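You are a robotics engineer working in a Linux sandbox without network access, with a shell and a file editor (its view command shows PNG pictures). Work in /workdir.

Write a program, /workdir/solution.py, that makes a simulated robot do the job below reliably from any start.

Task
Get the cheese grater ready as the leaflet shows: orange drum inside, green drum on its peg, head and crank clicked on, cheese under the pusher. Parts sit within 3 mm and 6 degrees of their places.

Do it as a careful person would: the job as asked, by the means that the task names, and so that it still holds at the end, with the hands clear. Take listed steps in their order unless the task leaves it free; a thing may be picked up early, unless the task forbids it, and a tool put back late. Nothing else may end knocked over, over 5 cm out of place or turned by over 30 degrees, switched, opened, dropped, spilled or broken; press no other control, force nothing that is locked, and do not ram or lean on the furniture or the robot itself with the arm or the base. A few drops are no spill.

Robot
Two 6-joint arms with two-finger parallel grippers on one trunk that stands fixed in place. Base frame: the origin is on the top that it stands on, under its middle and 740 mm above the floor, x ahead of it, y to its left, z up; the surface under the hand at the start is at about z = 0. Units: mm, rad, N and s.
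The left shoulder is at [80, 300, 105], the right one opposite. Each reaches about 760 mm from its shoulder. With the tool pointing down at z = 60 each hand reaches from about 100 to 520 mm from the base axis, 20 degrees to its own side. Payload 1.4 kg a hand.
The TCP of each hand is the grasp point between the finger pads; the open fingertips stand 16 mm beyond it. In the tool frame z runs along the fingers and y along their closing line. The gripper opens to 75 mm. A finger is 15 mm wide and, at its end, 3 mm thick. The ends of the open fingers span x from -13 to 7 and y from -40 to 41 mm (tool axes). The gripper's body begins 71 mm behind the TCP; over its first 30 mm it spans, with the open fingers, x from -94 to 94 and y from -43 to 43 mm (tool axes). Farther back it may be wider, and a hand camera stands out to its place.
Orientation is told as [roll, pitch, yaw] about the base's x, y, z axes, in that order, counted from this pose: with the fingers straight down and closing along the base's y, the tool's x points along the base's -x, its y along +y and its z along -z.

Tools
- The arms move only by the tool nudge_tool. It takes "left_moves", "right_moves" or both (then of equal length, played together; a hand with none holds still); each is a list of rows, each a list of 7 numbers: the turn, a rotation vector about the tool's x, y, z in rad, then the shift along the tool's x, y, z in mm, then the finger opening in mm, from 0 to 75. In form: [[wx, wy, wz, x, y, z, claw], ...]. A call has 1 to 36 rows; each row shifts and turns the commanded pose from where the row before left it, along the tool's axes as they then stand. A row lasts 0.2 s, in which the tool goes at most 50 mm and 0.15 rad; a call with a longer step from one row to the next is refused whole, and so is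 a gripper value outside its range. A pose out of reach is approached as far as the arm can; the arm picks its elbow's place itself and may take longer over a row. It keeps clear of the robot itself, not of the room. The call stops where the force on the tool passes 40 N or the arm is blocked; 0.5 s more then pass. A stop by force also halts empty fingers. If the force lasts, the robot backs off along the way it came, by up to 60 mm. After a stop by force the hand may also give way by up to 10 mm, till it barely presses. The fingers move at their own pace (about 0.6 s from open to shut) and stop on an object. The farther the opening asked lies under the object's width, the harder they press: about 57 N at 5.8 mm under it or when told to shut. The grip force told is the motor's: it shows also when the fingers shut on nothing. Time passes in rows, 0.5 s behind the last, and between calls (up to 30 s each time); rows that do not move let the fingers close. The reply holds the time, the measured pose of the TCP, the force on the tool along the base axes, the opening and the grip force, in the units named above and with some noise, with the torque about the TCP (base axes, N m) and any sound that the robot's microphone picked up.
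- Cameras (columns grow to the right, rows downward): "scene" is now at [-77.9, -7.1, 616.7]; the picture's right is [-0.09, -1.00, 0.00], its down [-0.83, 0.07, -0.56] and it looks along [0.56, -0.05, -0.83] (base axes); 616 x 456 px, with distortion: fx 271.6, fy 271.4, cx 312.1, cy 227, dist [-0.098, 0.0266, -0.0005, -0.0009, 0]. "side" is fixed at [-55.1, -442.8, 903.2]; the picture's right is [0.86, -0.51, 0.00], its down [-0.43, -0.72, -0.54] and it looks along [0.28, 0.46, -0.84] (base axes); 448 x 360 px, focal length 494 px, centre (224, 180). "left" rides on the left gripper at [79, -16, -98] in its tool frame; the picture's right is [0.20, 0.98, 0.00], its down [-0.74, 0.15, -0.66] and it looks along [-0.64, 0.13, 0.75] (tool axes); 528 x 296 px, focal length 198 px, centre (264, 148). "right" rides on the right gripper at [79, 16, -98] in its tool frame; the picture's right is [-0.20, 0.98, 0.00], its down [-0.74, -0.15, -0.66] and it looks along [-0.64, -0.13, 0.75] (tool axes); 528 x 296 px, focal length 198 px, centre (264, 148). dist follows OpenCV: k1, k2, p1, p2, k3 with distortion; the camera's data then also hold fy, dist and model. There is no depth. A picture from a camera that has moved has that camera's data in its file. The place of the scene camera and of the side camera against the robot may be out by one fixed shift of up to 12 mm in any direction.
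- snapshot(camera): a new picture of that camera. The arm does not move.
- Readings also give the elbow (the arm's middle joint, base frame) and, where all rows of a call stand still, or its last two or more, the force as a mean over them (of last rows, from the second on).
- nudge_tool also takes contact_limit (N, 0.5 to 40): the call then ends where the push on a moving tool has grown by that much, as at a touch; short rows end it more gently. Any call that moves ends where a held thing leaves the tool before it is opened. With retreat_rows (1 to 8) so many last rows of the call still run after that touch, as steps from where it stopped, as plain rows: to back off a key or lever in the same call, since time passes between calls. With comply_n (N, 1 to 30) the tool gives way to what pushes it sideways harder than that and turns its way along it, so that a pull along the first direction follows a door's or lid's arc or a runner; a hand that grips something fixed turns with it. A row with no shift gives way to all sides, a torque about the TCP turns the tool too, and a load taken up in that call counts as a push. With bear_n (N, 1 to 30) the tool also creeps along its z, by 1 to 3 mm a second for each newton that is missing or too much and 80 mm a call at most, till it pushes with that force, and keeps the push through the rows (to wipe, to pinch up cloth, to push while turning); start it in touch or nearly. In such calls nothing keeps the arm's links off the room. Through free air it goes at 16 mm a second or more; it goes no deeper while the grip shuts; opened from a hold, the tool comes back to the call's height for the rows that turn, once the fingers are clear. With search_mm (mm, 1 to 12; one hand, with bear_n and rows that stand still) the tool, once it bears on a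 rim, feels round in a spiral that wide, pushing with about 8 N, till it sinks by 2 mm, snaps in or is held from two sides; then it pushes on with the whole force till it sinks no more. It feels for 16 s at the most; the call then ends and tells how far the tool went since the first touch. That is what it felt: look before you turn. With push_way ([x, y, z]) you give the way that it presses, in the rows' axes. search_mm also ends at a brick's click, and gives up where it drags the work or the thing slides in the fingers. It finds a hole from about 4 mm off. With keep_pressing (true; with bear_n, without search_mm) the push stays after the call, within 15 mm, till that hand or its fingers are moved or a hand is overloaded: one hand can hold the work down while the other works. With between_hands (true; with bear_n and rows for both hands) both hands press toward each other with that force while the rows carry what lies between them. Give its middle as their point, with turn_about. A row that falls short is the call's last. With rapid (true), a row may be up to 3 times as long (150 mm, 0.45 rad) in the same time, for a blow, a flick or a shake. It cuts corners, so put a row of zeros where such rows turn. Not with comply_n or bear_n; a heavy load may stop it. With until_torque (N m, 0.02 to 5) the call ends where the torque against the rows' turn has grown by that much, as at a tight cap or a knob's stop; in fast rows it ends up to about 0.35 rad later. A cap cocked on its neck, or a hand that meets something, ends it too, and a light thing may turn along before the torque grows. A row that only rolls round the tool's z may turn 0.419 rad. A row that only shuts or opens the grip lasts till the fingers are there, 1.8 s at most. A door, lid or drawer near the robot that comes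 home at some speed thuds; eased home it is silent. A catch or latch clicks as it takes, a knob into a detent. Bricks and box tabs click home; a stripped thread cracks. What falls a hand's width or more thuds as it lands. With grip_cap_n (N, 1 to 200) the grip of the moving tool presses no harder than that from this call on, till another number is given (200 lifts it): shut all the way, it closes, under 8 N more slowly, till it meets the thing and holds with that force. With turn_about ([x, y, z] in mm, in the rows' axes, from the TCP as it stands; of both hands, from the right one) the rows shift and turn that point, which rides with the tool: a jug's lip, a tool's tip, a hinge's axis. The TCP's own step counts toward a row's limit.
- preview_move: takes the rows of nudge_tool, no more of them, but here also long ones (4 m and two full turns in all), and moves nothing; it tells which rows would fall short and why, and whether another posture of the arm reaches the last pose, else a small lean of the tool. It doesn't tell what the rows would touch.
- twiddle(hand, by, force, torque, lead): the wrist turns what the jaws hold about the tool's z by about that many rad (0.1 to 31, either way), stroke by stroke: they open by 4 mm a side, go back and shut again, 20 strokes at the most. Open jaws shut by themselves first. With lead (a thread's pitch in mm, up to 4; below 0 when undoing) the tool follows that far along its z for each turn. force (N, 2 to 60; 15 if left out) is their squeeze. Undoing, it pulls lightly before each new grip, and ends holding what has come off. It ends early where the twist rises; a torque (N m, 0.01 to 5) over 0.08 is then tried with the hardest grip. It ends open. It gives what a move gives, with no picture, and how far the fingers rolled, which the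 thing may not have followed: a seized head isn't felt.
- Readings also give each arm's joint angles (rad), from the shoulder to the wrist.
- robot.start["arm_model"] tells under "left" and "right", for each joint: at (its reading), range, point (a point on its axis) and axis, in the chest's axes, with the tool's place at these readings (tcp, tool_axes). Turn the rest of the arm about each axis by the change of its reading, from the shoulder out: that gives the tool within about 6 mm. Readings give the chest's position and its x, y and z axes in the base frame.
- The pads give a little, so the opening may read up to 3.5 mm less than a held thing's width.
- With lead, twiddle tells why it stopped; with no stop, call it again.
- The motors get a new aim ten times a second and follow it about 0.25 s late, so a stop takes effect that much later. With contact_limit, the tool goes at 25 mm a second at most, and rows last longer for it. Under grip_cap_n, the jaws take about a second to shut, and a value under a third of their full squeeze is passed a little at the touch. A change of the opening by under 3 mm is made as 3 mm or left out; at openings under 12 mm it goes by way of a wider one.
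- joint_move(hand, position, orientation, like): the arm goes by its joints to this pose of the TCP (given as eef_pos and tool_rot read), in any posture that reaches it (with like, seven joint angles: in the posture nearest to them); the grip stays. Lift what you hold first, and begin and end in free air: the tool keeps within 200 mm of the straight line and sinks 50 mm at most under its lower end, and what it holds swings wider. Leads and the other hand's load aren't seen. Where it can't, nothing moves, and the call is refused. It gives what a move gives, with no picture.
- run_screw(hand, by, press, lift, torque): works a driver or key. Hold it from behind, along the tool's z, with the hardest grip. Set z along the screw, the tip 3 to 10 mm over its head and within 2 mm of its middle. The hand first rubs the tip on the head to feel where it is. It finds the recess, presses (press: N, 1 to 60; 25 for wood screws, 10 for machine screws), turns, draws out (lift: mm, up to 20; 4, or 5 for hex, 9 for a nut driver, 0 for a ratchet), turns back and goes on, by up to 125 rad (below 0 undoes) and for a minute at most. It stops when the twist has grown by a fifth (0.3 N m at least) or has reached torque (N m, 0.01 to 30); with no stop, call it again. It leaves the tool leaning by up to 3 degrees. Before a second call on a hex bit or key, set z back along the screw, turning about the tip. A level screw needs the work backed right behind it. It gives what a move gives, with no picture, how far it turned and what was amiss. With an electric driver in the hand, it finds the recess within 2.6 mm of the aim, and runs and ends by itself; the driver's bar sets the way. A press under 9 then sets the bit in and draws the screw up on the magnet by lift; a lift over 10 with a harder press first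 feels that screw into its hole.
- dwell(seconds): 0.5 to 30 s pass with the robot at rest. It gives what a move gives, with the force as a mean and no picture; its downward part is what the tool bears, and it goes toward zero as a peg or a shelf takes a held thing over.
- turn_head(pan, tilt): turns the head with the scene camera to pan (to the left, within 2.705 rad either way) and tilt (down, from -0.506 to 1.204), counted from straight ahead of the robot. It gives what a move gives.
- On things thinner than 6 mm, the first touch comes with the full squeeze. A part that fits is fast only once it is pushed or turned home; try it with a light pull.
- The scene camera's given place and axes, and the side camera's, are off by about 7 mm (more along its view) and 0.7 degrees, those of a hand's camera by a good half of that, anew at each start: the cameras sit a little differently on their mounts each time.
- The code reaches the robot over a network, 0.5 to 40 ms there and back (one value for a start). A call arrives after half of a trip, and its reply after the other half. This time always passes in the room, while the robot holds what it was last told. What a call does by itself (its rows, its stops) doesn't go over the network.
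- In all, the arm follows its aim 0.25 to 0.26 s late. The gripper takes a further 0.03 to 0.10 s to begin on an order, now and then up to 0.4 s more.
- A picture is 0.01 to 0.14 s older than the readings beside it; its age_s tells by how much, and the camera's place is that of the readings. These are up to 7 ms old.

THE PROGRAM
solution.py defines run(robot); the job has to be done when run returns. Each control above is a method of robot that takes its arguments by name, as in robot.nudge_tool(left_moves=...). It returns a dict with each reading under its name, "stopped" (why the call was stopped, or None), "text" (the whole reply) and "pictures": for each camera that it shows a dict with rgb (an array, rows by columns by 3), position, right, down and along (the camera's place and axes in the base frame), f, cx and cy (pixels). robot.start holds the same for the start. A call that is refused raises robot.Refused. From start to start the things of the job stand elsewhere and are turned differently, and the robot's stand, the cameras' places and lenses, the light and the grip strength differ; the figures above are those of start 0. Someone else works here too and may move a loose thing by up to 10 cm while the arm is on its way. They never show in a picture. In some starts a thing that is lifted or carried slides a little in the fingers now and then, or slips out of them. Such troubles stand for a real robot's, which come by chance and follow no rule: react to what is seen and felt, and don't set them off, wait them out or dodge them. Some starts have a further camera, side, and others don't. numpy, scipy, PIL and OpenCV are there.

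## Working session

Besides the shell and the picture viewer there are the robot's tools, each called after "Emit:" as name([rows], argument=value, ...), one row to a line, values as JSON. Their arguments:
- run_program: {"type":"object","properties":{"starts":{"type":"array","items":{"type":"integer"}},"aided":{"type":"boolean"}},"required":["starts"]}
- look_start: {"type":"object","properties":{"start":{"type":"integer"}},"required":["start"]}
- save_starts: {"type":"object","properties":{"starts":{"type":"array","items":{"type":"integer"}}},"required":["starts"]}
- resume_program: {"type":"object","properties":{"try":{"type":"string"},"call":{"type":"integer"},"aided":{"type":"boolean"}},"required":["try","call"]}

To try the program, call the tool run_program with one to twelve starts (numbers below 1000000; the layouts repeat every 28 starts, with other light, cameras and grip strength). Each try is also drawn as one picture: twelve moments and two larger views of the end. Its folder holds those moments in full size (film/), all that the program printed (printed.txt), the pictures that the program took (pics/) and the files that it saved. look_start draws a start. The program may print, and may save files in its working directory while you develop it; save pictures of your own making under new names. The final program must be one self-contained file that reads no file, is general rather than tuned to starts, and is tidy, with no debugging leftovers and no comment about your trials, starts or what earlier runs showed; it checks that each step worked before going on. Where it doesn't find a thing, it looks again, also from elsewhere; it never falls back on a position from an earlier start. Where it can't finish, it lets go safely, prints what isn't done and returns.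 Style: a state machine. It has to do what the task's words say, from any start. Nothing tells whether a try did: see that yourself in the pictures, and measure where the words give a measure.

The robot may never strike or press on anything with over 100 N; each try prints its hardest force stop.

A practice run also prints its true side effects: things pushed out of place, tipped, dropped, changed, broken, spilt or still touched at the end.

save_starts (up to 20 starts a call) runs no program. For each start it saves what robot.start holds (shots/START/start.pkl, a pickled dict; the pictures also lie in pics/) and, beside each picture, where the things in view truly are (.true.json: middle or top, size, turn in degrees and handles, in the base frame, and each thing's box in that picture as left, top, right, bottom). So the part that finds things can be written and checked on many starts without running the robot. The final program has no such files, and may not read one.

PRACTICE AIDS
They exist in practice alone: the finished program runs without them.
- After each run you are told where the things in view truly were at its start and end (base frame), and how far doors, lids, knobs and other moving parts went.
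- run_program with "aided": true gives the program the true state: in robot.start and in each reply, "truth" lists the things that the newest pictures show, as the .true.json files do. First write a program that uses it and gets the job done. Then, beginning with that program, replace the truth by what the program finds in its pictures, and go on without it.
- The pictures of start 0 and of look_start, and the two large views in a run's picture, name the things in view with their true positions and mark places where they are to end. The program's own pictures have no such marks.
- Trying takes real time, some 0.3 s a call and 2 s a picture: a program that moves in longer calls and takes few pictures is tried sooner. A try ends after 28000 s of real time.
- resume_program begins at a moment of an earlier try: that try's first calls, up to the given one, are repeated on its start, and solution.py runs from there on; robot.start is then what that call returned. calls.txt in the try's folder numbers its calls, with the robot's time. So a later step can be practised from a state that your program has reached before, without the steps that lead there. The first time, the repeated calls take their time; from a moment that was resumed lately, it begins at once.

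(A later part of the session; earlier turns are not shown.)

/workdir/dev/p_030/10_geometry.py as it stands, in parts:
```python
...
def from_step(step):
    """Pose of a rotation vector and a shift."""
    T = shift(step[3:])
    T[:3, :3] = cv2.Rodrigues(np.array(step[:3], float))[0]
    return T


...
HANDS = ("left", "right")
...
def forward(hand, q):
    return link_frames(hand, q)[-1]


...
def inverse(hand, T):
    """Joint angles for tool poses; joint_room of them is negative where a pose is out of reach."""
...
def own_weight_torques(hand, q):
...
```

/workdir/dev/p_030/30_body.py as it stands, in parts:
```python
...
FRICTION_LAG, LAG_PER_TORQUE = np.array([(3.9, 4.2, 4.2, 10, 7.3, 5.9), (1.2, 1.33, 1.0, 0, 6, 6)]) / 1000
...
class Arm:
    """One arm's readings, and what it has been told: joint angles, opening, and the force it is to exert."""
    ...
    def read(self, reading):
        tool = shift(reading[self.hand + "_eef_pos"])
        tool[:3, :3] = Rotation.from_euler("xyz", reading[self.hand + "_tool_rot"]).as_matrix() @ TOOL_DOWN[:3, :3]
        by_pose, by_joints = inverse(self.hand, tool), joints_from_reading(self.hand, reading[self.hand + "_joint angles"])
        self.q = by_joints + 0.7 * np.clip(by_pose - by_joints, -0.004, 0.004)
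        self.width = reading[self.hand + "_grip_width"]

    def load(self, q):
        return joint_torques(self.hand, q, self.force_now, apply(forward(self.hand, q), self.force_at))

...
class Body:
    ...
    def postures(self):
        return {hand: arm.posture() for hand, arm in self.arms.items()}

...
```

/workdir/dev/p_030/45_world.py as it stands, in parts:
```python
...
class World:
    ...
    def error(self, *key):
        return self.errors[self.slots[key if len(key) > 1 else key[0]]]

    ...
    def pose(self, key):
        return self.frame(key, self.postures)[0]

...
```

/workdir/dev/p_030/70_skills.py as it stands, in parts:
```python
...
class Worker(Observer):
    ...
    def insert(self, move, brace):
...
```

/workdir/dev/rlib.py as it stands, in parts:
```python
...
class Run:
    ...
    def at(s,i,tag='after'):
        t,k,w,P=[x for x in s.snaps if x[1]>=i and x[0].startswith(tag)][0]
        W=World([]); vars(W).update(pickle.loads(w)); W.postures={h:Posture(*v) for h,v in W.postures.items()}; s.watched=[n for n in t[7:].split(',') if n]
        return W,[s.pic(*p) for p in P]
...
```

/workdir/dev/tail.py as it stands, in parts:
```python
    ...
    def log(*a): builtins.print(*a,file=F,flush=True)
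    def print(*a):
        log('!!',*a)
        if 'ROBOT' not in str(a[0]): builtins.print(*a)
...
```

```bash
cd /workdir; sed -n '2,29p;53,171p' runs/030_start93/trace.txt | grep -v "ft left\|ft right\|\] stand 0.*err(-.*zzz" | cut -c1-150 | awk 'NR<40 || !/\] stand/'; sed -n '334,372p' runs/030_start93/trace.txt | grep -v "\] head"| cut -c1-150
```

```text
SURVEY [1] t=2 cpu=0
  found stand  err(-2.4 6.4 0.4) dyaw 0.2 tilt 1.8/2
  found green drum  err(-2.7 7.1 -0.3) dyaw 0.0 tilt 0.5/0
  found board  err(-3.9 6.7 0.0) dyaw 0.2 tilt 0.0/0
  found orange drum  err(-5.1 8.0 -0.3) dyaw 0.0 tilt 91.4/91
  found head  err(-3.6 7.9 -0.6) dyaw 0.6 tilt 0.5/0
  found cheese  err(-1.5 6.8 -0.3) dyaw -1.0 tilt 1.1/0
  found leaflet  err(-19.8 8.1 3.3) dyaw 0.5 tilt 0.0/0
  found cup  err(-3.3 8.2 0.1) dyaw 0.0 tilt 0.4/0
  found crank  err(-2.3 5.8 0.3) dyaw 0.2 tilt 0.6/0
  found pusher  err(-4.6 5.9 2.7) dyaw 0.6 tilt 84.6/85
  walls [726. 586.]
CHOOSE [33] t=76 cpu=28
TAKE [33] t=76 cpu=30 stand right seated=False cost 0.9 w51 at(40.1 -35.3 78.0) z(0.0 -0.0 -1.0)->(0.0 0.0 -1.0) (203.3 -82.8 10.4)->(310.0 -26.0 12.0
  [35] stand 0.93/295 err(-2.4 6.3 0.5) dyaw 0.2 tilt 1.7/2
  [37] stand 0.87/328 err(-2.5 6.4 0.7) dyaw 0.2 tilt 1.6/2
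  [39] stand 0.86/326 err(-2.5 6.5 0.8) dyaw 0.1 tilt 1.6/2
  [41] stand 0.86/325 err(-2.5 6.5 0.9) dyaw 0.1 tilt 1.5/2
  [43] claw right 0 -> 51.0 force 58.9
  [45] stand 0.87/325 err(-1.8 6.5 0.7) dyaw -0.0 tilt 1.1/2
SET_ASIDE [45] t=118 cpu=31
  [47] stand 0.89/323 err(-1.7 7.0 1.2) dyaw -0.3 tilt 0.5/0
  [49] stand 0.84/325 err(-1.9 4.6 -0.0) dyaw -0.2 tilt 1.0/1
  [51] stand 0.83/324 err(-2.2 4.7 0.0) dyaw -0.2 tilt 0.2/1
RELEASE [52] t=129 cpu=32
  [54] claw right 55 -> 54.9 force 0.1
  [55] claw right 75 -> 75.0 force 0.1
  [58] stand 0.88/392 err(-2.4 5.6 1.3) dyaw 0.4 tilt 0.5/0
TAKE [90] t=182 cpu=40 green drum right seated=True cost 0.1 w54 at(-2.1 0.0 81.6) z(0.3 0.1 -0.9)->(0.3 0.2 -0.9) (370.0 -197.6 12.9)->(357.2 -71.0 3
  [93] green drum 0.79/195 err(-0.6 7.1 0.6) dyaw 0.0 tilt 0.9/0
  [95] green drum 0.80/258 err(-0.3 7.0 0.9) dyaw 0.0 tilt 1.0/0
  [97] green drum 0.81/259 err(-0.2 6.9 1.1) dyaw 0.0 tilt 1.0/0
  [99] green drum 0.82/256 err(-0.0 6.9 1.2) dyaw 0.0 tilt 1.0/0
  [101] claw right 0 -> 52.9 force 58.9
  [103] green drum 0.81/237 err(0.4 7.2 1.3) dyaw 0.0 tilt 0.9/0
FIT [103] t=202 cpu=42
  [107] green drum 0.77/348 aside(1.8 -0.3 -0.0) out 43.6 ang 0.5 TRUE(2.0 -1.0 43.5) err(-0.8 7.1 1.5) dyaw 0.0 tilt 0.1/1
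  [107] stand 0.79/240 err(-0.7 6.1 1.9) dyaw 0.2 tilt 0.4/0
    line up
  [110] green drum 0.78/352 aside(1.5 1.8 0.0) out 34.5 ang 0.1 TRUE(2.0 1.0 33.5) err(-0.8 6.8 2.4) dyaw 0.0 tilt 0.3/1
  [113] green drum 0.77/351 aside(2.1 2.3 0.0) out 31.2 ang 0.1 TRUE(2.0 1.0 30.5) err(-0.3 7.3 2.1) dyaw 0.0 tilt 0.3/1
  [116] green drum 0.75/352 aside(1.9 2.6 0.0) out 28.8 ang 0.2 TRUE(2.0 2.0 28.5) err(-0.5 6.6 1.7) dyaw 0.0 tilt 0.4/1
  [119] green drum 0.74/351 aside(1.8 2.6 0.0) out 27.9 ang 0.2 TRUE(2.0 2.0 27.5) err(-0.4 6.5 1.8) dyaw 0.0 tilt 0.5/1
  [122] green drum 0.77/353 aside(-0.6 0.3 0.0) out 26.4 ang 0.5 TRUE(-0.0 0.0 25.5) err(-0.3 6.8 2.3) dyaw 0.0 tilt 0.6/0
  [125] green drum 0.76/351 aside(5.6 4.5 -0.0) out 23.4 ang 1.6 TRUE(5.0 3.0 22.5) err(-0.9 6.8 2.2) dyaw 0.0 tilt 1.6/2
    line up
  [129] green drum 0.75/349 aside(6.3 4.4 -0.0) out 31.4 ang 0.3 TRUE(7.0 4.0 30.5) err(-1.0 6.6 2.2) dyaw 0.0 tilt 0.3/1
  [132] green drum 0.74/351 aside(3.3 1.8 -0.0) out 29.1 ang 0.4 TRUE(4.0 2.0 28.5) err(-0.4 6.4 1.9) dyaw 0.0 tilt 0.5/0
  [135] green drum 0.76/351 aside(3.0 1.6 -0.0) out 27.6 ang 0.2 TRUE(4.0 1.0 26.5) err(-1.2 7.2 2.4) dyaw 0.0 tilt 0.1/1
  [138] green drum 0.75/351 aside(3.6 2.5 -0.0) out 26.9 ang 0.3 TRUE(4.0 2.0 26.5) err(-0.8 6.8 1.8) dyaw 0.0 tilt 0.3/1
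  [141] green drum 0.75/351 aside(-0.8 -0.8 0.0) out 27.3 ang 0.4 TRUE(-0.0 -1.0 26.5) err(-0.5 7.1 2.1) dyaw 0.0 tilt 0.5/0
  [144] green drum 0.71/348 aside(0.5 0.3 -0.0) out 14.2 ang 0.4 TRUE(1.0 0.0 13.5) err(-0.4 7.2 2.0) dyaw 0.0 tilt 0.4/0
  [147] green drum 0.69/347 aside(0.2 0.1 -0.0) out 0.9 ang 0.3 TRUE(1.0 0.0 0.5) err(-0.7 7.0 1.8) dyaw 0.0 tilt 0.3/0
RELEASE [148] t=238 cpu=50
  [150] claw right 58 -> 58.8 force 0.1
  [151] claw right 75 -> 75.0 force 0.0
  [154] green drum 0.72/334 aside(-0.2 -0.5 -0.0) out 1.0 ang 0.7 TRUE(1.0 0.0 0.5) err(-0.8 6.5 1.8) dyaw 0.0 tilt 0.7/0
CHOOSE [154] t=244 cpu=50
TAKE [154] t=244 cpu=51 head right seated=True cost 1.1 w45 at(8.5 0.0 121.5) z(-0.0 0.6 -0.8)->(0.1 0.6 -0.8) (267.8 162.2 13.1)->(272.4 -47.4 98.9)
  [157] head 0.89/231 err(-3.3 8.8 0.6) dyaw 0.4 tilt 0.7/0
  [159] head 0.84/311 err(-3.1 8.4 0.8) dyaw 0.2 tilt 0.7/0
  [161] head 0.85/309 err(-2.9 8.3 1.0) dyaw 0.2 tilt 0.6/0
  [163] head 0.80/305 err(-2.9 8.2 1.0) dyaw 0.2 tilt 0.7/0
  [165] claw right 0 -> 45.4 force 58.4
  [167] head 0.84/289 err(-1.4 6.6 -1.2) dyaw -2.0 tilt 4.5/1
FIT [167] t=263 cpu=52
  [171] head 0.63/402 aside(0.8 7.4 -0.0) out 47.4 ang 1.5 TRUE(0.2 4.4 49.1) err(-0.1 7.9 0.0) dyaw -2.1 tilt 1.3/5
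    line up
  [174] head 0.63/410 aside(3.5 1.7 -0.0) out 34.4 ang 0.6 TRUE(3.2 0.4 35.1) err(-0.5 8.5 0.8) dyaw -1.8 tilt 0.6/3 LOW orange drum:0.31/27
  [177] head 0.85/430 aside(-0.5 7.0 -0.0) out 33.3 ang 4.1 TRUE(1.2 1.4 33.1) err(-2.4 8.5 2.1) dyaw 1.0 tilt 3.1/4
  [180] head 0.86/427 aside(-0.8 6.3 -0.0) out 30.0 ang 0.6 TRUE(0.2 4.4 29.1) err(-1.7 7.9 2.6) dyaw 0.7 tilt 0.5/1
  [183] head 0.85/430 aside(-0.3 6.2 -0.0) out 29.4 ang 0.4 TRUE(1.2 4.4 29.1) err(-1.9 8.3 1.9) dyaw 0.7 tilt 0.1/1
  [186] head 0.86/433 aside(-1.1 4.8 -0.0) out 29.1 ang 0.2 TRUE(1.2 3.4 28.1) err(-2.3 7.9 2.6) dyaw 0.5 tilt 0.2/1
  [189] head 0.87/430 aside(0.8 6.4 -0.0) out 23.7 ang 1.3 TRUE(1.2 3.4 23.1) err(-1.7 8.4 2.4) dyaw 0.5 tilt 1.2/2
    line up
  [193] head 0.86/425 aside(-0.0 4.2 -0.0) out 32.4 ang 0.3 TRUE(2.2 3.4 32.1) err(-2.3 7.7 1.8) dyaw 0.7 tilt 0.3/0
  [196] head 0.86/427 aside(-1.7 2.8 -0.0) out 30.1 ang 0.6 TRUE(0.2 2.4 29.1) err(-1.7 7.6 2.6) dyaw 0.7 tilt 0.7/0
  [199] head 0.84/424 aside(-0.1 4.1 -0.0) out 29.8 ang 0.3 TRUE(1.2 3.4 29.1) err(-1.3 7.5 2.3) dyaw 0.7 tilt 0.3/0
  [202] head 0.84/430 aside(1.2 5.0 -0.0) out 27.1 ang 0.0 TRUE(3.2 3.4 26.1) err(-2.1 8.3 2.6) dyaw 0.5 tilt 0.2/0
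  [205] head 0.85/429 aside(0.6 3.0 -0.0) out 26.0 ang 0.3 TRUE(2.2 2.4 25.1) err(-1.6 7.6 2.5) dyaw 0.4 tilt 0.4/0
  [208] head 0.83/429 aside(3.8 6.0 -0.0) out 24.0 ang 1.7 TRUE(4.2 3.4 24.1) err(-2.0 7.9 1.6) dyaw 0.3 tilt 1.6/2
    line up
  [212] head 0.84/421 aside(2.3 4.5 -0.0) out 34.3 ang 0.5 TRUE(4.2 2.4 34.1) err(-2.3 8.5 1.9) dyaw 0.3 tilt 0.3/1
  [215] head 0.85/422 aside(1.0 3.3 -0.0) out 32.2 ang 0.3 TRUE(3.2 2.4 31.1) err(-2.3 7.6 2.7) dyaw 0.3 tilt 0.2/0
  [218] head 0.86/423 aside(-0.9 2.0 -0.0) out 29.1 ang 0.5 TRUE(1.2 1.4 28.1) err(-1.8 7.8 2.5) dyaw 0.3 tilt 0.6/0 LOW orange drum:0.39/39
  [221] head 0.85/426 aside(1.0 3.8 -0.0) out 29.2 ang 0.2 TRUE(3.2 2.4 29.1) err(-2.1 8.2 1.7) dyaw 0.3 tilt 0.2/0
  [224] head 0.86/429 aside(-1.5 2.7 -0.0) out 25.7 ang 0.5 TRUE(1.2 1.4 25.1) err(-2.3 8.6 2.2) dyaw 0.5 tilt 0.7/0
  [227] head 0.84/434 aside(1.7 8.5 -0.0) out 24.0 ang 2.0 TRUE(2.2 5.4 24.1) err(-2.1 8.1 1.6) dyaw -0.2 tilt 1.8/2
    line up
  [231] head 0.87/421 aside(3.1 8.4 -0.0) out 35.1 ang 0.9 TRUE(4.2 6.4 35.1) err(-1.8 8.2 1.7) dyaw 0.0 tilt 0.6/1
  [234] head 0.84/421 aside(2.1 2.7 -0.0) out 30.7 ang 0.2 TRUE(4.2 1.4 30.1) err(-1.9 8.2 2.1) dyaw 0.4 tilt 0.4/0
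  [237] head 0.86/424 aside(0.7 1.6 -0.0) out 28.5 ang 0.3 TRUE(3.2 0.4 28.1) err(-2.2 8.1 2.0) dyaw 0.4 tilt 0.5/0
  [240] head 0.88/426 aside(0.7 1.9 -0.0) out 28.2 ang 0.3 TRUE(3.2 0.4 28.1) err(-2.4 8.6 1.6) dyaw 0.5 tilt 0.5/0
  [243] head 0.86/427 aside(0.7 1.7 -0.0) out 28.1 ang 0.3 TRUE(3.2 0.4 28.1) err(-2.4 8.5 1.6) dyaw 0.5 tilt 0.6/0 LOW orange drum:0.38/40
  [246] head 0.85/428 aside(3.6 7.6 -0.0) out 23.8 ang 1.9 TRUE(4.2 4.4 24.1) err(-2.5 8.6 1.5) dyaw 0.7 tilt 1.7/2
    line up
  [250] head 0.86/424 aside(-0.4 10.3 -0.0) out 35.3 ang 1.0 TRUE(1.2 8.4 35.1) err(-2.0 7.9 1.8) dyaw 0.1 tilt 0.6/1
  [253] head 0.84/422 aside(-1.4 6.2 -0.0) out 32.8 ang 0.4 TRUE(0.2 5.4 32.1) err(-1.5 7.4 2.3) dyaw -0.1 tilt 0.2/0
  [256] head 0.84/424 aside(-3.3 4.5 -0.0) out 28.9 ang 0.6 TRUE(-0.8 3.4 28.1) err(-1.8 8.0 2.3) dyaw -0.1 tilt 0.7/0
  [259] head 0.84/421 aside(1.3 5.3 -0.0) out 26.8 ang 0.1 TRUE(3.2 4.4 26.1) err(-1.6 7.5 2.3) dyaw 0.5 tilt 0.2/0
  [262] head 0.86/421 aside(0.5 3.3 -0.0) out 26.0 ang 0.4 TRUE(3.2 2.4 25.1) err(-2.4 8.0 2.5) dyaw 0.6 tilt 0.6/0
  [265] head 0.84/431 aside(3.2 5.3 -0.0) out 23.8 ang 1.9 TRUE(3.2 2.4 24.1) err(-1.8 8.3 1.4) dyaw 0.5 tilt 1.8/2
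!! fit: the head does not go home
TAKE [476] t=658 cpu=113 cheese right seated=True cost 0.4 w36 at(-7.7 0.0 37.4) z(0.7 -0.4 -0.6)->(0.2 0.7 -0.7) (412.7 -314.8 12.9)->(271.0 -51.8 18
  [479] cheese 0.91/51 err(-1.4 6.2 1.0) dyaw -0.3 tilt 0.5/0
  [481] cheese 0.92/68 err(-1.4 6.1 0.8) dyaw -0.1 tilt 0.4/0
  [483] cheese 0.93/70 err(-1.5 6.0 0.8) dyaw -0.1 tilt 0.4/0
  [485] cheese 0.93/69 err(-1.5 5.9 0.7) dyaw -0.0 tilt 0.3/0
  [486] claw right 0 -> 35.8 force 2.2
  [488] cheese 0.92/60 err(0.3 5.3 1.1) dyaw 0.2 tilt 1.2/1
FIT [488] t=677 cpu=114
  [492] cheese 0.94/103 aside(-0.3 -0.3 0.0) out 80.3 ang 1.1 TRUE(0.6 0.4 80.0) err(-2.2 6.5 2.0) dyaw 0.0 tilt 1.4/1
    line up
  [495] cheese 0.86/104 aside(-1.2 3.9 -0.0) out 68.6 ang 0.4 TRUE(-0.4 4.4 68.0) err(-1.9 6.6 2.3) dyaw -0.2 tilt 1.3/1
  [498] cheese 0.90/92 aside(0.7 3.8 -0.1) out 64.2 ang 0.2 TRUE(1.6 4.4 64.0) err(-2.1 6.5 2.0) dyaw -0.2 tilt 1.2/1
  [501] cheese 0.92/92 aside(-0.2 3.1 -0.0) out 62.7 ang 0.1 TRUE(0.6 3.4 62.0) err(-2.0 6.9 2.5) dyaw -0.2 tilt 1.1/1
  [504] cheese 0.95/92 aside(-0.4 2.8 -0.0) out 61.3 ang 0.1 TRUE(0.6 3.4 61.0) err(-2.1 6.6 2.2) dyaw -1.1 tilt 1.1/1
  [507] cheese 0.93/93 aside(-0.2 3.2 -0.0) out 63.4 ang 0.2 TRUE(0.6 3.4 63.0) err(-2.3 7.2 2.2) dyaw -1.1 tilt 0.9/1
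  [510] cheese 0.93/89 aside(3.2 8.2 -0.2) out 56.6 ang 1.5 TRUE(3.6 8.4 56.0) err(-2.0 7.0 2.3) dyaw -0.7 tilt 0.4/1
    line up
  [513] cheese 0.92/104 aside(2.4 7.5 -0.1) out 70.9 ang 0.9 TRUE(3.6 8.4 70.0) err(-2.4 6.8 2.5) dyaw -0.5 tilt 0.4/0
  [516] cheese 0.92/93 aside(0.2 5.0 -0.1) out 64.3 ang 0.5 TRUE(1.6 6.4 64.0) err(-2.6 6.2 2.0) dyaw -0.7 tilt 1.2/1
  [519] cheese 0.92/92 aside(-1.2 3.2 -0.0) out 61.6 ang 0.5 TRUE(-0.4 4.4 61.0) err(-2.1 6.6 2.3) dyaw -0.8 tilt 1.4/2
  [522] cheese 0.92/92 aside(-0.9 3.0 -0.0) out 61.0 ang 0.4 TRUE(0.6 4.4 61.0) err(-2.8 6.4 1.8) dyaw -0.8 tilt 1.4/2
  [525] cheese 0.89/91 aside(0.3 2.2 -0.0) out 60.6 ang 0.4 TRUE(1.6 3.4 60.0) err(-2.8 6.8 2.4) dyaw -1.2 tilt 1.5/2
  [528] cheese 0.92/89 aside(4.9 7.5 -0.2) out 56.8 ang 2.3 TRUE(5.6 8.4 56.0) err(-2.8 6.8 2.4) dyaw -1.0 tilt 1.4/1
    line up
  [531] cheese 0.93/101 aside(4.3 7.3 -0.2) out 72.7 ang 1.3 TRUE(4.6 8.4 72.0) err(-1.9 7.0 2.3) dyaw -1.0 tilt 0.6/0
```

```bash
cd /workdir/dev; cat > lagdata.py <<'E'
"""collect (cmd, q, way) per call for all runs -> /tmp/lag.pkl"""
import sys,glob; sys.path.insert(0,'/workdir/dev')
from rlib import *
D={}
for d in sorted(glob.glob('/workdir/runs/'+sys.argv[1])):
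    run,s=d.split('/')[-1].split('_start')
    try: R=Run(run,s)
    except Exception as e: continue
    arms={h:Arm(h,R.log[0][2]) for h in HANDS}
    cmd={h:forward(h,arms[h].q) for h in HANDS}; ep={h:0 for h in HANDS}
    for i,(n,a,r) in enumerate(R.log):
        if n!='nudge_tool' or 'stopped' not in r: continue
        for h in HANDS:
            rows=a.get(h+'_moves') or []; Ts=[cmd[h]]
            for row in rows: Ts.append(Ts[-1]@from_step(row[:6]))
            cmd[h]=Ts[-1]; Q=inverse(h,np.array(Ts)); q0=arms[h].q
            arms[h].read(r); q=arms[h].q
            if r['stopped'] or any(k.startswith(h) and 'reach' in k for k in r):
                cmd[h]=forward(h,q); ep[h]+=1
            elif rows: D.setdefault((run,int(s),h),[]).append(dict(i=i,Q=Q,q0=q0,q=q,ep=ep[h],f=r[h+'_ft_force'],t=r[h+'_ft_torque'],w=r[h+'_grip_width'],g=r[h+'_finger_force']))
pickle.dump(D,open('/workdir/dev/lag.pkl','wb'))
E
OMP_NUM_THREADS=1 python3 lagdata.py '0[23][05-9]_*'; cat > /tmp/t.py <<'E'
import sys; sys.path.insert(0,'/workdir/dev')
from rlib import *
np.set_printoptions(precision=1,suppress=True,linewidth=200)
D=pickle.load(open('/workdir/dev/lag.pkl','rb')); A=[]
for k,L in D.items():
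    if k[0]<'025': continue
    est=[]
    for j in range(6):
        X=[(np.sign(c['q'][j]-c['q0'][j]),c['Q'][-1,j]-c['q'][j],(FRICTION_LAG+LAG_PER_TORQUE*abs(own_weight_torques(k[2],c['q'])))[j]) for c in L if len(c['Q'])<25 and abs(c['q'][j]-c['q0'][j])>0.004 and c['ep']==0]
        X=np.array(X); p,m=X[X[:,0]>0],X[X[:,0]<0]
        est.append((np.median(p[:,1])-np.median(m[:,1]))/2/np.median(X[:,2]) if min(len(p),len(m))>3 else np.nan)
    A.append(est)
    if np.nanmax(est)>1.45 or np.nanmin(est)<0.4 or k[1]==93: print(k,np.array(est))
print(np.nanpercentile(A,[1,10,50,90,99],axis=0).round(2)*100)
E
OMP_NUM_THREADS=1 python3 /tmp/t.py 2>&1 | grep -v Warn | cut -c1-330
```

```text
  if np.nanmax(est)>1.45 or np.nanmin(est)<0.4 or k[1]==93: print(k,np.array(est))
('025', 16, 'right') [1.5 0.9 0.9 1.3 1.  1.1]
('026', 19, 'left') [1.2 0.8 1.1 1.  0.3 1. ]
('026', 19, 'right') [1.1 0.9 0.9 1.5 1.2 0.9]
('026', 21, 'left') [0.9 0.8 1.  1.2 0.9 1.5]
('026', 23, 'left') [1.7 0.8 1.  1.  1.3 1.7]
('027', 28, 'left') [1.5 0.9 1.1 1.4 1.1 1.3]
('027', 51, 'left') [nan 1.5 1.  0.6 1.2 nan]
('028', 37, 'left') [1.3 0.7 1.  1.3 0.2 0.8]
('028', 42, 'right') [0.6 1.1 0.9 1.5 1.2 0.8]
('028', 43, 'right') [1.  0.9 0.8 1.5 0.9 0.7]
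('028', 47, 'right') [1.5 1.2 1.  1.5 1.2 1.1]
('029', 44, 'right') [1.6 0.8 1.  0.9 0.8 0.9]
('029', 46, 'left') [1.  0.8 1.1 0.9 0.9 1.6]
('029', 49, 'right') [-0.2  0.8  1.4  1.6  0.9  0.6]
('029', 52, 'right') [1.1 1.1 1.  0.9 1.2 1.6]
('029', 53, 'right') [0.9 0.9 0.9 1.5 0.7 1. ]
('029', 63, 'left') [1.7 1.1 1.2 0.7 1.4 1. ]
('030', 84, 'left') [1.1 0.8 1.2 1.5 1.2 1.1]
('030', 93, 'left') [0.9 0.8 1.2 1.2 1.  1. ]
('030', 93, 'right') [0.6 1.  1.  1.  1.  0.9]
[[ 46.  59.  67.  64.  37.  49.]
 [ 70.  69.  84.  81.  72.  73.]
 [102.  86.  98. 111.  95.  98.]
 [134. 108. 115. 137. 119. 130.]
 [164. 127. 126. 154. 141. 157.]]
```

```bash
cd /workdir/dev; cat > /tmp/t.py <<'E'
import sys; sys.path.insert(0,'/workdir/dev')
from rlib import *
np.set_printoptions(precision=1,suppress=True,linewidth=200)
D=pickle.load(open('/workdir/dev/lag.pkl','rb'))
k=('030',93,'right')
for lo,hi in ((104,147),(489,531)):
  L=[c for c in D[k] if lo<=c['i']<=hi]; ref=L[3]['q']; print(ref.round(2)*100)
  for c in L: print(c['i'],len(c['Q'])-1,'q',(c['q']-ref)*1e3,'cmd-q',(c['Q'][-1]-c['q'])*1e3,'pos',forward('right',c['q'])[:3,3],'cmdpos',forward('right',c['Q'][-1])[:3,3],c['f'])
E
OMP_NUM_THREADS=1 python3 /tmp/t.py 2>&1 | grep -v Warn | cut -c1-330
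```

```text
[ 67.  22. 151. 102.  -5.  -6.]
104 14 q [  1.6   2.4 -60.2  59.7  -6.2   9.2] cmd-q [ 3.7 10.1 -8.8 -4.8  7.6  6. ] pos [360.6 -70.8 158.9] cmdpos [361.9 -66.7 158.1] [1.9, 2.1, 1.5]
108 5 q [  2.5   1.6 -23.3  23.1   0.1   7.4] cmd-q [  1.9 -15.   -0.  -13.4   7.5  -1.1] pos [360.5 -69.  149.9] cmdpos [361.2 -65.8 156. ] [2.4, 1.9, -0.6]
111 4 q [ 0.7 -0.5 -8.2  7.8  1.6  7.3] cmd-q [  0.3 -12.8  -0.7 -13.6   5.8  -8.9] pos [361.1 -69.1 146.9] cmdpos [362.4 -66.1 152.4] [2.1, 3.0, 0.9]
114 4 q [0. 0. 0. 0. 0. 0.] cmd-q [ -2.2 -11.8  -0.2 -14.4   6.7  -5.3] pos [361.3 -69.2 144.6] cmdpos [363.3 -66.9 149.7] [1.7, 2.4, 0.7]
117 2 q [-2.2 -0.   4.3 -4.1  2.   1.5] cmd-q [-1.5 -9.6 -0.6 -9.   4.3  2. ] pos [361.7 -69.6 143.5] cmdpos [363.1 -68.4 147.6] [0.8, 0.7, 0.2]
120 4 q [-2.4 -0.4  9.4  1.2  0.3  6.2] cmd-q [-1.3 -7.  -6.  -0.3 -1.2  3.3] pos [360.1 -71.5 141.9] cmdpos [361.5 -71.5 146.2] [0.0, 0.9, 0.2]
123 7 q [ -0.6 -16.6  49.4 -57.1  -4.1   2.5] cmd-q [ -1.3   9.6  14.8 -27.4  -6.5  -1.1] pos [363.5 -68.7 138.6] cmdpos [367.1 -67.8 132.2] [1.0, 1.3, 5.0]
126 2 q [ -1.  -17.3  48.8 -57.7  -3.5   4.3] cmd-q [ -0.2   4.9 -11.3 -22.9  -8.3  -2.6] pos [363.8 -68.7 139.1] cmdpos [370.9 -64.7 142.2] [-2.8, -0.8, -2.7]
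127 6 q [ -2.3  17.8 -28.8  10.7  -4.7   1.3] cmd-q [  0.5   9.6 -18.1  11.5  -8.   -0.9] pos [365.8 -67.8 146.4] cmdpos [367.7 -67.7 147.8] [-2.0, -1.8, -1.7]
130 4 q [ -1.2  15.3 -19.7  13.5  -5.4   1.9] cmd-q [  1.  -24.6   9.9   2.   -1.6   1.8] pos [363.5 -69.3 144.4] cmdpos [360.6 -71.5 150.2] [2.1, 1.7, 0.6]
133 4 q [ 1.6  5.1 -0.9 -1.8 -4.8  4.5] cmd-q [ -0.3 -22.4   6.9 -15.4   3.7   0.5] pos [362.2 -69.  143.2] cmdpos [362.8 -67.8 150. ] [4.9, 3.9, 1.7]
136 4 q [  0.5   1.    7.8 -12.6  -1.5   4.3] cmd-q [ -0.  -20.4   3.6  -8.9   7.1  -0.8] pos [362.5 -68.6 142.5] cmdpos [362.1 -67.3 149.3] [3.0, 0.5, -0.1]
139 4 q [ 1.4 -2.1  8.3  4.9 -0.7  4.5] cmd-q [ -0.5 -15.9   1.   -3.2   7.4  -2.5] pos [358.7 -70.9 142.6] cmdpos [358.  -70.1 148.1] [0.1, 0.1, -1.3]
142 6 q [  3.2  -2.8  63.5 -54.8  -2.4   2.2] cmd-q [ -1.  -13.8   4.1 -27.9   9.   -2.6] pos [359.8 -69.4 129.2] cmdpos [363.2 -65.1 134.3] [2.1, 1.7, 0.8]
145 6 q [   3.2   -5.5  117.4 -109.1   -2.5    2.2] cmd-q [  0.7 -11.6   2.7 -28.9   8.1  -4.5] pos [359.8 -69.4 116.6] cmdpos [363.4 -64.2 121.5] [2.3, 1.1, 2.4]
[ 67. -24. 157. 102.  47.  53.]
489 25 q [  5.6  23.3 -99.9  72.7 -26.2 -13.1] cmd-q [ 3.  12.3 -1.9  0.1 10.2  6.4] pos [275.1 -59.  306.4] cmdpos [275.3 -55.8 303.8] [-0.9, -0.5, -2.6]
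493 6 q [  6.8  11.  -36.3  23.4 -11.5  -6.7] cmd-q [ -5.3 -11.   11.  -28.6  15.1   5.4] pos [275.6 -55.5 294.9] cmdpos [277.1 -53.6 298.9] [1.2, 0.6, 2.2]
496 4 q [ -2.8   7.1 -12.7   5.5   1.   -1.5] cmd-q [ -2.2 -10.8   5.9 -25.4  10.3   5.6] pos [277.3 -55.7 290.5] cmdpos [278.5 -53.8 295.6] [1.6, 1.9, 2.0]
499 4 q [0. 0. 0. 0. 0. 0.] cmd-q [ -3.   -6.3   1.1 -16.3   9.7   5.4] pos [275.9 -56.  288.8] cmdpos [277.  -54.6 293. ] [0.9, -0.1, -0.9]
502 4 q [-0.8 -0.6  3.2  0.9  0.2  2. ] cmd-q [-1.1 -2.9 -2.2 -8.8 10.4  4.8] pos [275.7 -56.5 287.7] cmdpos [275.9 -54.9 291. ] [1.7, 1.8, 1.8]
505 4 q [ 1.2  0.5 -3.   1.6  0.6  3. ] cmd-q [ -3.4   0.9 -12.2  -8.8  11.2   5.5] pos [275.6 -55.7 289.5] cmdpos [277.3 -53.7 295.4] [-1.1, -0.5, -3.0]
508 7 q [  6.2 -12.4  50.9 -61.4   2.    2.9] cmd-q [ -6.8  -5.3  14.7 -15.3  10.    5. ] pos [278.5 -51.  282.6] cmdpos [279.6 -51.1 281.4] [1.5, 1.1, 2.8]
511 6 q [  4.8  25.  -48.5  16.2   3.2   7. ] cmd-q [ -4.   11.  -12.9   1.2   5.5   1.7] pos [278.5 -51.5 296.6] cmdpos [281.  -50.2 298. ] [-2.9, -1.2, -2.3]
514 5 q [  2.   17.9 -24.9  16.7   2.6   6.3] cmd-q [-1.9 -9.6  5.1 -5.1  0.7  1. ] pos [276.8 -54.1 290.2] cmdpos [276.3 -55.2 292. ] [0.5, 1.9, 0.9]
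517 4 q [  2.5  12.2 -13.5  18.    1.4   8.5] cmd-q [ -0.3  -8.9   3.4 -13.1  -5.1  -2. ] pos [275.3 -55.5 287.6] cmdpos [276.4 -55.7 290.6] [1.3, 1.0, 1.1]
520 4 q [  3.6  12.1 -11.   16.5  -1.1   8.2] cmd-q [  2.1  -9.3   3.  -17.6  -7.9  -3.7] pos [275.4 -55.4 286.8] cmdpos [276.9 -54.8 290.7] [0.1, 0.7, 0.9]
523 4 q [  6.4  10.8  -9.9  14.2 -11.2   7.1] cmd-q [  1.5  -6.3  -1.4 -17.6  -2.1  -3.5] pos [276.  -55.8 286.8] cmdpos [277.6 -54.2 291.5] [2.3, 1.8, 1.7]
526 7 q [ 11.7 -20.7  60.  -73.7 -13.2   4.3] cmd-q [ -1.9   0.1  11.2 -10.3   1.8  -1.5] pos [279.2 -51.2 283. ] cmdpos [280.2 -50.8 280.3] [1.8, 0.1, 3.1]
529 7 q [  9.6  24.8 -54.5  14.8 -11.6   6.1] cmd-q [  0.5  10.3 -12.8   0.   -0.5  -4. ] pos [279.7 -51.5 298.5] cmdpos [281.6 -49.7 300. ] [-2.1, 0.2, -3.2]
```

```bash
cd /workdir/dev; cat tail.py; ls ../runs/030_start93
```

```text
# ---- dev only
np.set_printoptions(precision=1,suppress=True,linewidth=200)
TN={'grater stand':'stand','catch cup':'cup','coarse drum':'orange drum','fine drum':'green drum','cheddar cube':'cheese','food pusher':'pusher','grater head':'head','grater crank':'crank','short beech board':'board','cheese grater leaflet':'leaflet'}
NT={v:k for k,v in TN.items()}
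def fmt(v): return '('+' '.join(f'{x:.1f}' for x in np.ravel(v))+')'
MOST_TROUBLES=11
def run(robot):
    import builtins,sys
    global print
    F=open('trace.txt','w'); rec=Recorder(robot); snaps=[]; t0=time.process_time()
    def log(*a): builtins.print(*a,file=F,flush=True)
    def print(*a):
        log('!!',*a)
        if 'ROBOT' not in str(a[0]): builtins.print(*a)
    def versus(w,n):
        t=rec.truth.get(NT[n]); s=''
        if n not in w.local: return ' unknown'
        T=w.pose(n); c=apply(T,SHAPES[n].mesh.centre)
        if n in SEATS and SEATS[n].host in w.local:
            a,o=standing_out(w,n); ang=SHAPES[n].mismatch(T,place_of(w,n))[1]/DEG
            if norm(a)<25 and o<150:
                s+=f' aside{fmt(a)} out {o:.1f} ang {ang:.1f}'
                h=rec.truth.get(NT[SEATS[n].host])
                if t and h:
                    H=shift(h['centre'])@turn('z',h['yaw']*DEG)@shift(-SHAPES[SEATS[n].host].mesh.centre)
                    s+=' TRUE'+fmt(t['centre']-apply(H@SEATS[n].pose,SHAPES[n].mesh.centre))
        if t:
            per={'board':180,'pusher':180,'cheese':90}.get(n,360)
            dy=0 if SHAPES[n].round else (heading(T)/DEG-t['yaw']+per/2)%per-per/2
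            tilt=angle_between(T[:3,2],Z)/DEG if n!='cheese' else math.acos(min(1,abs(T[2,:3]).max()))/DEG
            s+=f' err{fmt(c-t["centre"])} dyaw {dy:.1f} tilt {tilt:.1f}/{t["tilt"]:.0f}'
        return s
    def snap(tag,pictures):
        snaps.append((tag,len(rec.log)-1,pickle.dumps({**vars(job.world),'postures':{h:tuple(p) for h,p in job.world.postures.items()}}),
                      [(p.camera,p.index,{h:tuple(v) for h,v in p.postures.items()}) for p in pictures]))
    pi=Picture.__init__
    def pinit(self,*a): pi(self,*a); self.index=len(rec.log)-1
    Picture.__init__=pinit
    up=World.update
    def update(self,pictures,watched):
        snap('before '+','.join(watched),pictures); sc=up(self,pictures,watched); snap('after',pictures)
        low=' '.join(f'{n}:{s.share:.2f}/{s.count:.0f}' for n,s in sc.items() if n not in watched and s.count>25 and s.share<.4)
        for k,n in enumerate(watched): log(f'  [{len(rec.log)-1}] {n} {sc[n].share:.2f}/{sc[n].count:.0f}'+versus(self,n)+(' LOW '+low if low and not k else ''))
        return sc
    World.update=update
    fe=find_everything
    def fe2(f,p):
        job.worker.world=w=fe(f,p); snap('after',p)
        for n in SHAPES: log('  found',n,versus(w,n))
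        log('  walls',w.walls)
        return w
    globals()['find_everything']=fe2
    def wrapm(cls,name,pre):
        f=getattr(cls,name)
        def g(self,*a,**k):
            pre(self,*a,**k); return f(self,*a,**k)
        g.__name__=name; setattr(cls,name,g)
    def state(name):
        def pre(self):
            m=self.move
            log(f'{name.upper()} [{len(rec.log)-1}] t={rec.clock:.0f} cpu={time.process_time()-t0:.0f}'+(f' {m.name} {m.hand} seated={m.seated} cost {m.cost:.1f} w{m.grip.width:.0f} at{fmt(m.grip.pose[:3,3])} z{fmt((m.source@m.grip.pose)[:3,2])}->{fmt((m.target@m.grip.pose)[:3,2])} {fmt(m.source[:3,3])}->{fmt(m.target[:3,3])}' if name=='take' else ''))
        wrapm(Job,name,pre)
    for n,f in list(vars(Job).items()):
        if callable(f) and f.__code__.co_argcount==1 and n not in ('run','todo'): state(n)
    wrapm(Worker,'push',lambda s,m,f,b: log(f'    push {f:.1f}') if f else 0)
    wrapm(Worker,'line_up',lambda s,m: log('    line up'))
    sd=Body.send
    def send(self,rows,**o):
        try: sd(self,rows,**o)
        finally:
            r=rec.log[-1][2]
            for h in rows:
                if norm(self.arms[h].force_now)>2 and self.arms[h].force_now[2]<5: log('      ft',h,r.get(h+'_ft_force'),r.get(h+'_ft_torque'),'want',fmt(-self.arms[h].force_now))
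    Body.send=send
    events=[]; depth=[0]
    def ev(name):
        f=getattr(World,name)
        def g(self,*a):
            if not depth[0] and name!='update' and snaps and self is job.world: events.append((len(snaps),name,({h:tuple(p) for h,p in a[0].items()},) if name=='follow' else a))
            depth[0]+=1
            try: return f(self,*a)
            finally: depth[0]-=1
        setattr(World,name,g)
    for n in ('follow','attach','loosen','shake','update','put','forget'): ev(n)
    trims=[]
    wrapm(Observer,'trim',lambda s,h: trims.append((len(rec.log)-1,h,sys._getframe(2).f_code.co_name,*[getattr(s.arms[h],k).copy() for k in ('goal','q','way','aim','trim')],s.arms[h].load(s.arms[h].q),own_weight_torques(h,s.arms[h].q))))
    sc_=Body.set_claw
    def set_claw(self,hand,opening,*a,**k):
        sc_(self,hand,opening,*a,**k); log(f'  [{len(rec.log)-1}] claw {hand} {opening:.0f} -> {self.arms[hand].width} force {rec.log[-1][2].get(hand+"_finger_force")}')
    Body.set_claw=set_claw
    try:
        job=Job(rec); job.run()
    except Exception: log(traceback.format_exc()); print(traceback.format_exc()[-200:])
    finally:
        for n in SEATS: log('  END',n,versus(job.world,n))
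        builtins.print(f'calls {len(rec.log)} clock {rec.clock:.0f} cpu {time.process_time()-t0:.0f}')
        pickle.dump((rec.log,snaps),open('log.pkl','wb')); pickle.dump(events,open('events.pkl','wb')); pickle.dump(trims,open('trims.pkl','wb'))
calls.txt
events.pkl
film
film.png
log.pkl
pics
printed.txt
solution.py
trace.txt
trims.pkl
```

```bash
cd /workdir/dev; cat > /tmp/t.py <<'E'
import sys; sys.path.insert(0,'/workdir/dev')
from rlib import *
np.set_printoptions(precision=1,suppress=True,linewidth=250,formatter={'float':lambda v:f'{v:5.1f}'})
T=pickle.load(open('/workdir/runs/030_start93/trims.pkl','rb'))
for i,h,fn,goal,q,way,aim,trim,load,own in T:
    if h=='right' and (104<=i<=122 or 489<=i<=531): print(i,'goal-q',(goal-q)*1e3,'way',way,'trim',trim*1e3,'goalpos',forward(h,goal)[:3,3],'err',forward(h,q)[:3,3]-forward(h,goal)[:3,3])
print(own)
R=Run(30,93)
for i in (492,495,498,501,504,507,510,513):
    w,_=R.at(i); p=w.postures['right']; print(i,w.pose('right')[:3,3]-forward('right',p.q)[:3,3],'drift',w.error('right','drift')*1e3,'play',w.error('right','play')*1e3,'local',w.pose('cheese')[:3,3]-w.pose('right')[:3,3])
E
OMP_NUM_THREADS=1 python3 /tmp/t.py 2>&1 | grep -v Warn | cut -c1-330
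```

```text
104 goal-q [ -0.2  -0.1 -15.3  10.3   0.8  -0.1] way [  1.0   1.0   1.0  -1.0   1.0   1.0] trim [  0.0   0.0   0.0   0.0   0.0   0.0] goalpos [361.1 -70.3 163.1] err [ -0.4  -0.5  -4.1]
108 goal-q [  0.3   3.6   2.6  -4.6   0.1  -2.3] way [  0.4  -1.0   1.0  -1.0   1.0   0.2] trim [ -0.1  -0.1  -9.2   6.2   0.5  -0.0] goalpos [360.9 -68.3 148.1] err [ -0.4  -0.6   1.8]
111 goal-q [  0.7   3.6   0.4  -2.1  -1.6  -3.0] way [ -0.1  -1.0   1.0  -1.0   1.0  -0.8] trim [  0.1   2.1  -7.7   3.4   0.6  -1.4] goalpos [361.4 -68.6 145.6] err [ -0.4  -0.5   1.3]
114 goal-q [  0.3   2.5   0.7  -1.6   0.2   3.7] way [ -0.8  -1.0   1.0  -1.0   1.0  -1.0] trim [  0.5   4.2  -7.4   2.2  -0.4  -3.2] goalpos [361.6 -69.0 143.6] err [ -0.3  -0.2   1.0]
117 goal-q [  1.7   3.2  -0.1  -0.6  -2.3   1.7] way [ -1.0  -1.0   1.0  -0.5   1.0   0.2] trim [  0.7   5.7  -7.0   1.2  -0.3  -1.0] goalpos [361.8 -69.3 142.4] err [ -0.1  -0.3   1.1]
120 goal-q [  0.9   3.9  -5.5  -6.2  -1.4  -2.8] way [ -1.0  -1.0   1.0   1.0   0.3   1.0] trim [  1.7   7.7  -7.1   0.9  -1.7   0.0] goalpos [362.2 -69.6 142.5] err [ -2.1  -2.0  -0.6]
489 goal-q [ -0.9   5.1  -9.3  -2.3   0.0   0.2] way [  1.0   1.0   1.0   1.0   1.0   1.0] trim [  0.0   0.0   0.0   0.0   0.0   0.0] goalpos [276.9 -58.0 308.5] err [ -1.8  -1.1  -2.1]
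493 goal-q [ -0.9  -2.9   9.1  -9.8   4.8  -0.8] way [ -1.0  -1.0   1.0  -1.0   1.0   1.0] trim [ -0.5   3.0  -5.6  -1.4   0.0   0.1] goalpos [275.6 -54.8 294.0] err [ -0.1  -0.7   0.9]
496 goal-q [  2.7  -1.0  -1.4  -0.8  -2.9  -0.2] way [ -1.0  -1.0   1.0  -1.0   1.0   1.0] trim [ -1.1   1.3  -0.1  -7.3   2.9  -0.4] goalpos [277.0 -55.4 291.3] err [  0.3  -0.3  -0.8]
499 goal-q [  0.4   4.1  -5.4  -1.0  -1.8  -0.3] way [ -1.0  -1.0   1.0  -0.0   1.0   1.0] trim [  0.6   0.7  -1.0  -7.7   1.1  -0.5] goalpos [277.1 -55.2 289.6] err [ -1.2  -0.7  -0.8]
502 goal-q [  2.0   5.1  -5.5  -3.1  -0.1  -0.7] way [ -1.0  -1.0   1.0   1.0   1.0   1.0] trim [  0.8   3.1  -4.2  -8.3   0.0  -0.6] goalpos [276.7 -54.8 288.6] err [ -1.0  -1.6  -0.9]
505 goal-q [ -1.5   5.8  -1.3  -1.2   0.8   0.4] way [ -1.0  -1.0  -0.1   1.0   1.0   1.0] trim [  2.0   6.2  -7.5 -10.2   0.0  -1.1] goalpos [277.0 -55.1 288.5] err [ -1.4  -0.6   1.1]
511 goal-q [ -1.2  -6.0   7.5   9.5  -5.3  -3.6] way [ -1.0   1.0  -1.0   1.0   1.0   1.0] trim [  1.1   9.7  -8.3 -10.9   0.5  -0.8] goalpos [276.6 -54.4 294.2] err [  1.8   2.9   2.4]
514 goal-q [  1.6  -4.6   1.4  -2.5  -6.9  -2.2] way [ -1.0  -1.0   1.0   1.0   1.0   1.0] trim [  0.3   6.1  -3.8  -5.2  -2.7  -3.0] goalpos [276.9 -54.7 291.1] err [ -0.0   0.6  -0.9]
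517 goal-q [  2.3  -1.1  -1.1  -9.1  -7.7  -3.9] way [ -1.0  -1.0   1.0   1.0   0.9   1.0] trim [  1.3   3.3  -3.0  -6.7  -6.9  -4.3] goalpos [276.8 -54.7 289.2] err [ -1.5  -0.8  -1.6]
520 goal-q [  3.3  -0.8  -0.8  -8.1  -6.7  -3.3] way [ -1.0  -1.0   1.0   1.0   1.0   1.0] trim [  2.7   2.7  -3.6 -12.2 -11.5  -6.6] goalpos [276.5 -54.4 288.2] err [ -1.1  -1.0  -1.4]
523 goal-q [  0.7   2.7  -4.8  -3.3   3.1  -1.1] way [ -1.0  -1.0   1.0   1.0   1.0   1.0] trim [  4.6   2.2  -4.1 -17.0 -15.5  -8.6] goalpos [276.6 -54.3 288.3] err [ -0.5  -1.4  -1.5]
529 goal-q [ -0.7  -0.9   6.3  16.3   2.8  -1.0] way [ -1.0   1.0  -1.0   1.0   1.0   1.0] trim [  5.1   3.8  -7.0 -19.0 -13.6  -9.2] goalpos [276.6 -53.7 294.3] err [  3.1   2.2   4.2]
[  0.0   3.7   5.4   1.0  -0.1  -0.0]
492 [ -6.0  -4.2  -5.8] drift [  0.2  -1.0  -0.3   0.6  -0.6   1.0] play [  1.9   3.2   2.2   1.6   2.5   0.4] local [  2.4   7.7 -36.3]
495 [ -7.2  -3.6  -6.0] drift [  0.6  -1.0  -0.1   1.9  -0.0   1.6] play [  1.9   3.2   2.2   1.6   2.5   0.3] local [  2.2   7.9 -36.3]
498 [ -7.2  -3.7  -6.0] drift [  0.6  -1.0   0.1   2.4  -0.5   2.1] play [  1.9   3.2   2.2   1.6   2.5   0.3] local [  2.1   8.2 -36.3]
501 [ -6.9  -3.9  -6.0] drift [  0.3  -1.1   0.1   1.9  -1.7   2.6] play [  1.9   3.2   2.2   1.6   2.5   0.3] local [  2.2   8.1 -36.4]
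504 [ -7.1  -3.7  -5.8] drift [  0.6  -1.2  -0.0   1.6  -0.9   2.5] play [  1.9   3.1   2.2   1.6   2.5   0.3] local [  2.2   8.1 -36.4]
507 [ -6.7  -3.8  -5.8] drift [  0.2  -1.2  -0.1   0.9  -2.2   2.9] play [  1.9   3.1   2.2   1.6   2.5   0.3] local [  2.3   8.1 -36.4]
510 [ -6.6  -3.7  -5.9] drift [  0.2  -1.1  -0.2   0.5  -1.6   2.2] play [  1.9   3.1   2.2   1.6   2.5   0.3] local [  2.8   8.8 -36.1]
513 [ -7.0  -3.5  -5.7] drift [  0.4  -1.0  -0.3   0.6  -0.4   1.6] play [  1.9   3.1   2.2   1.6   2.5   0.3] local [  2.4   8.6 -36.2]
```

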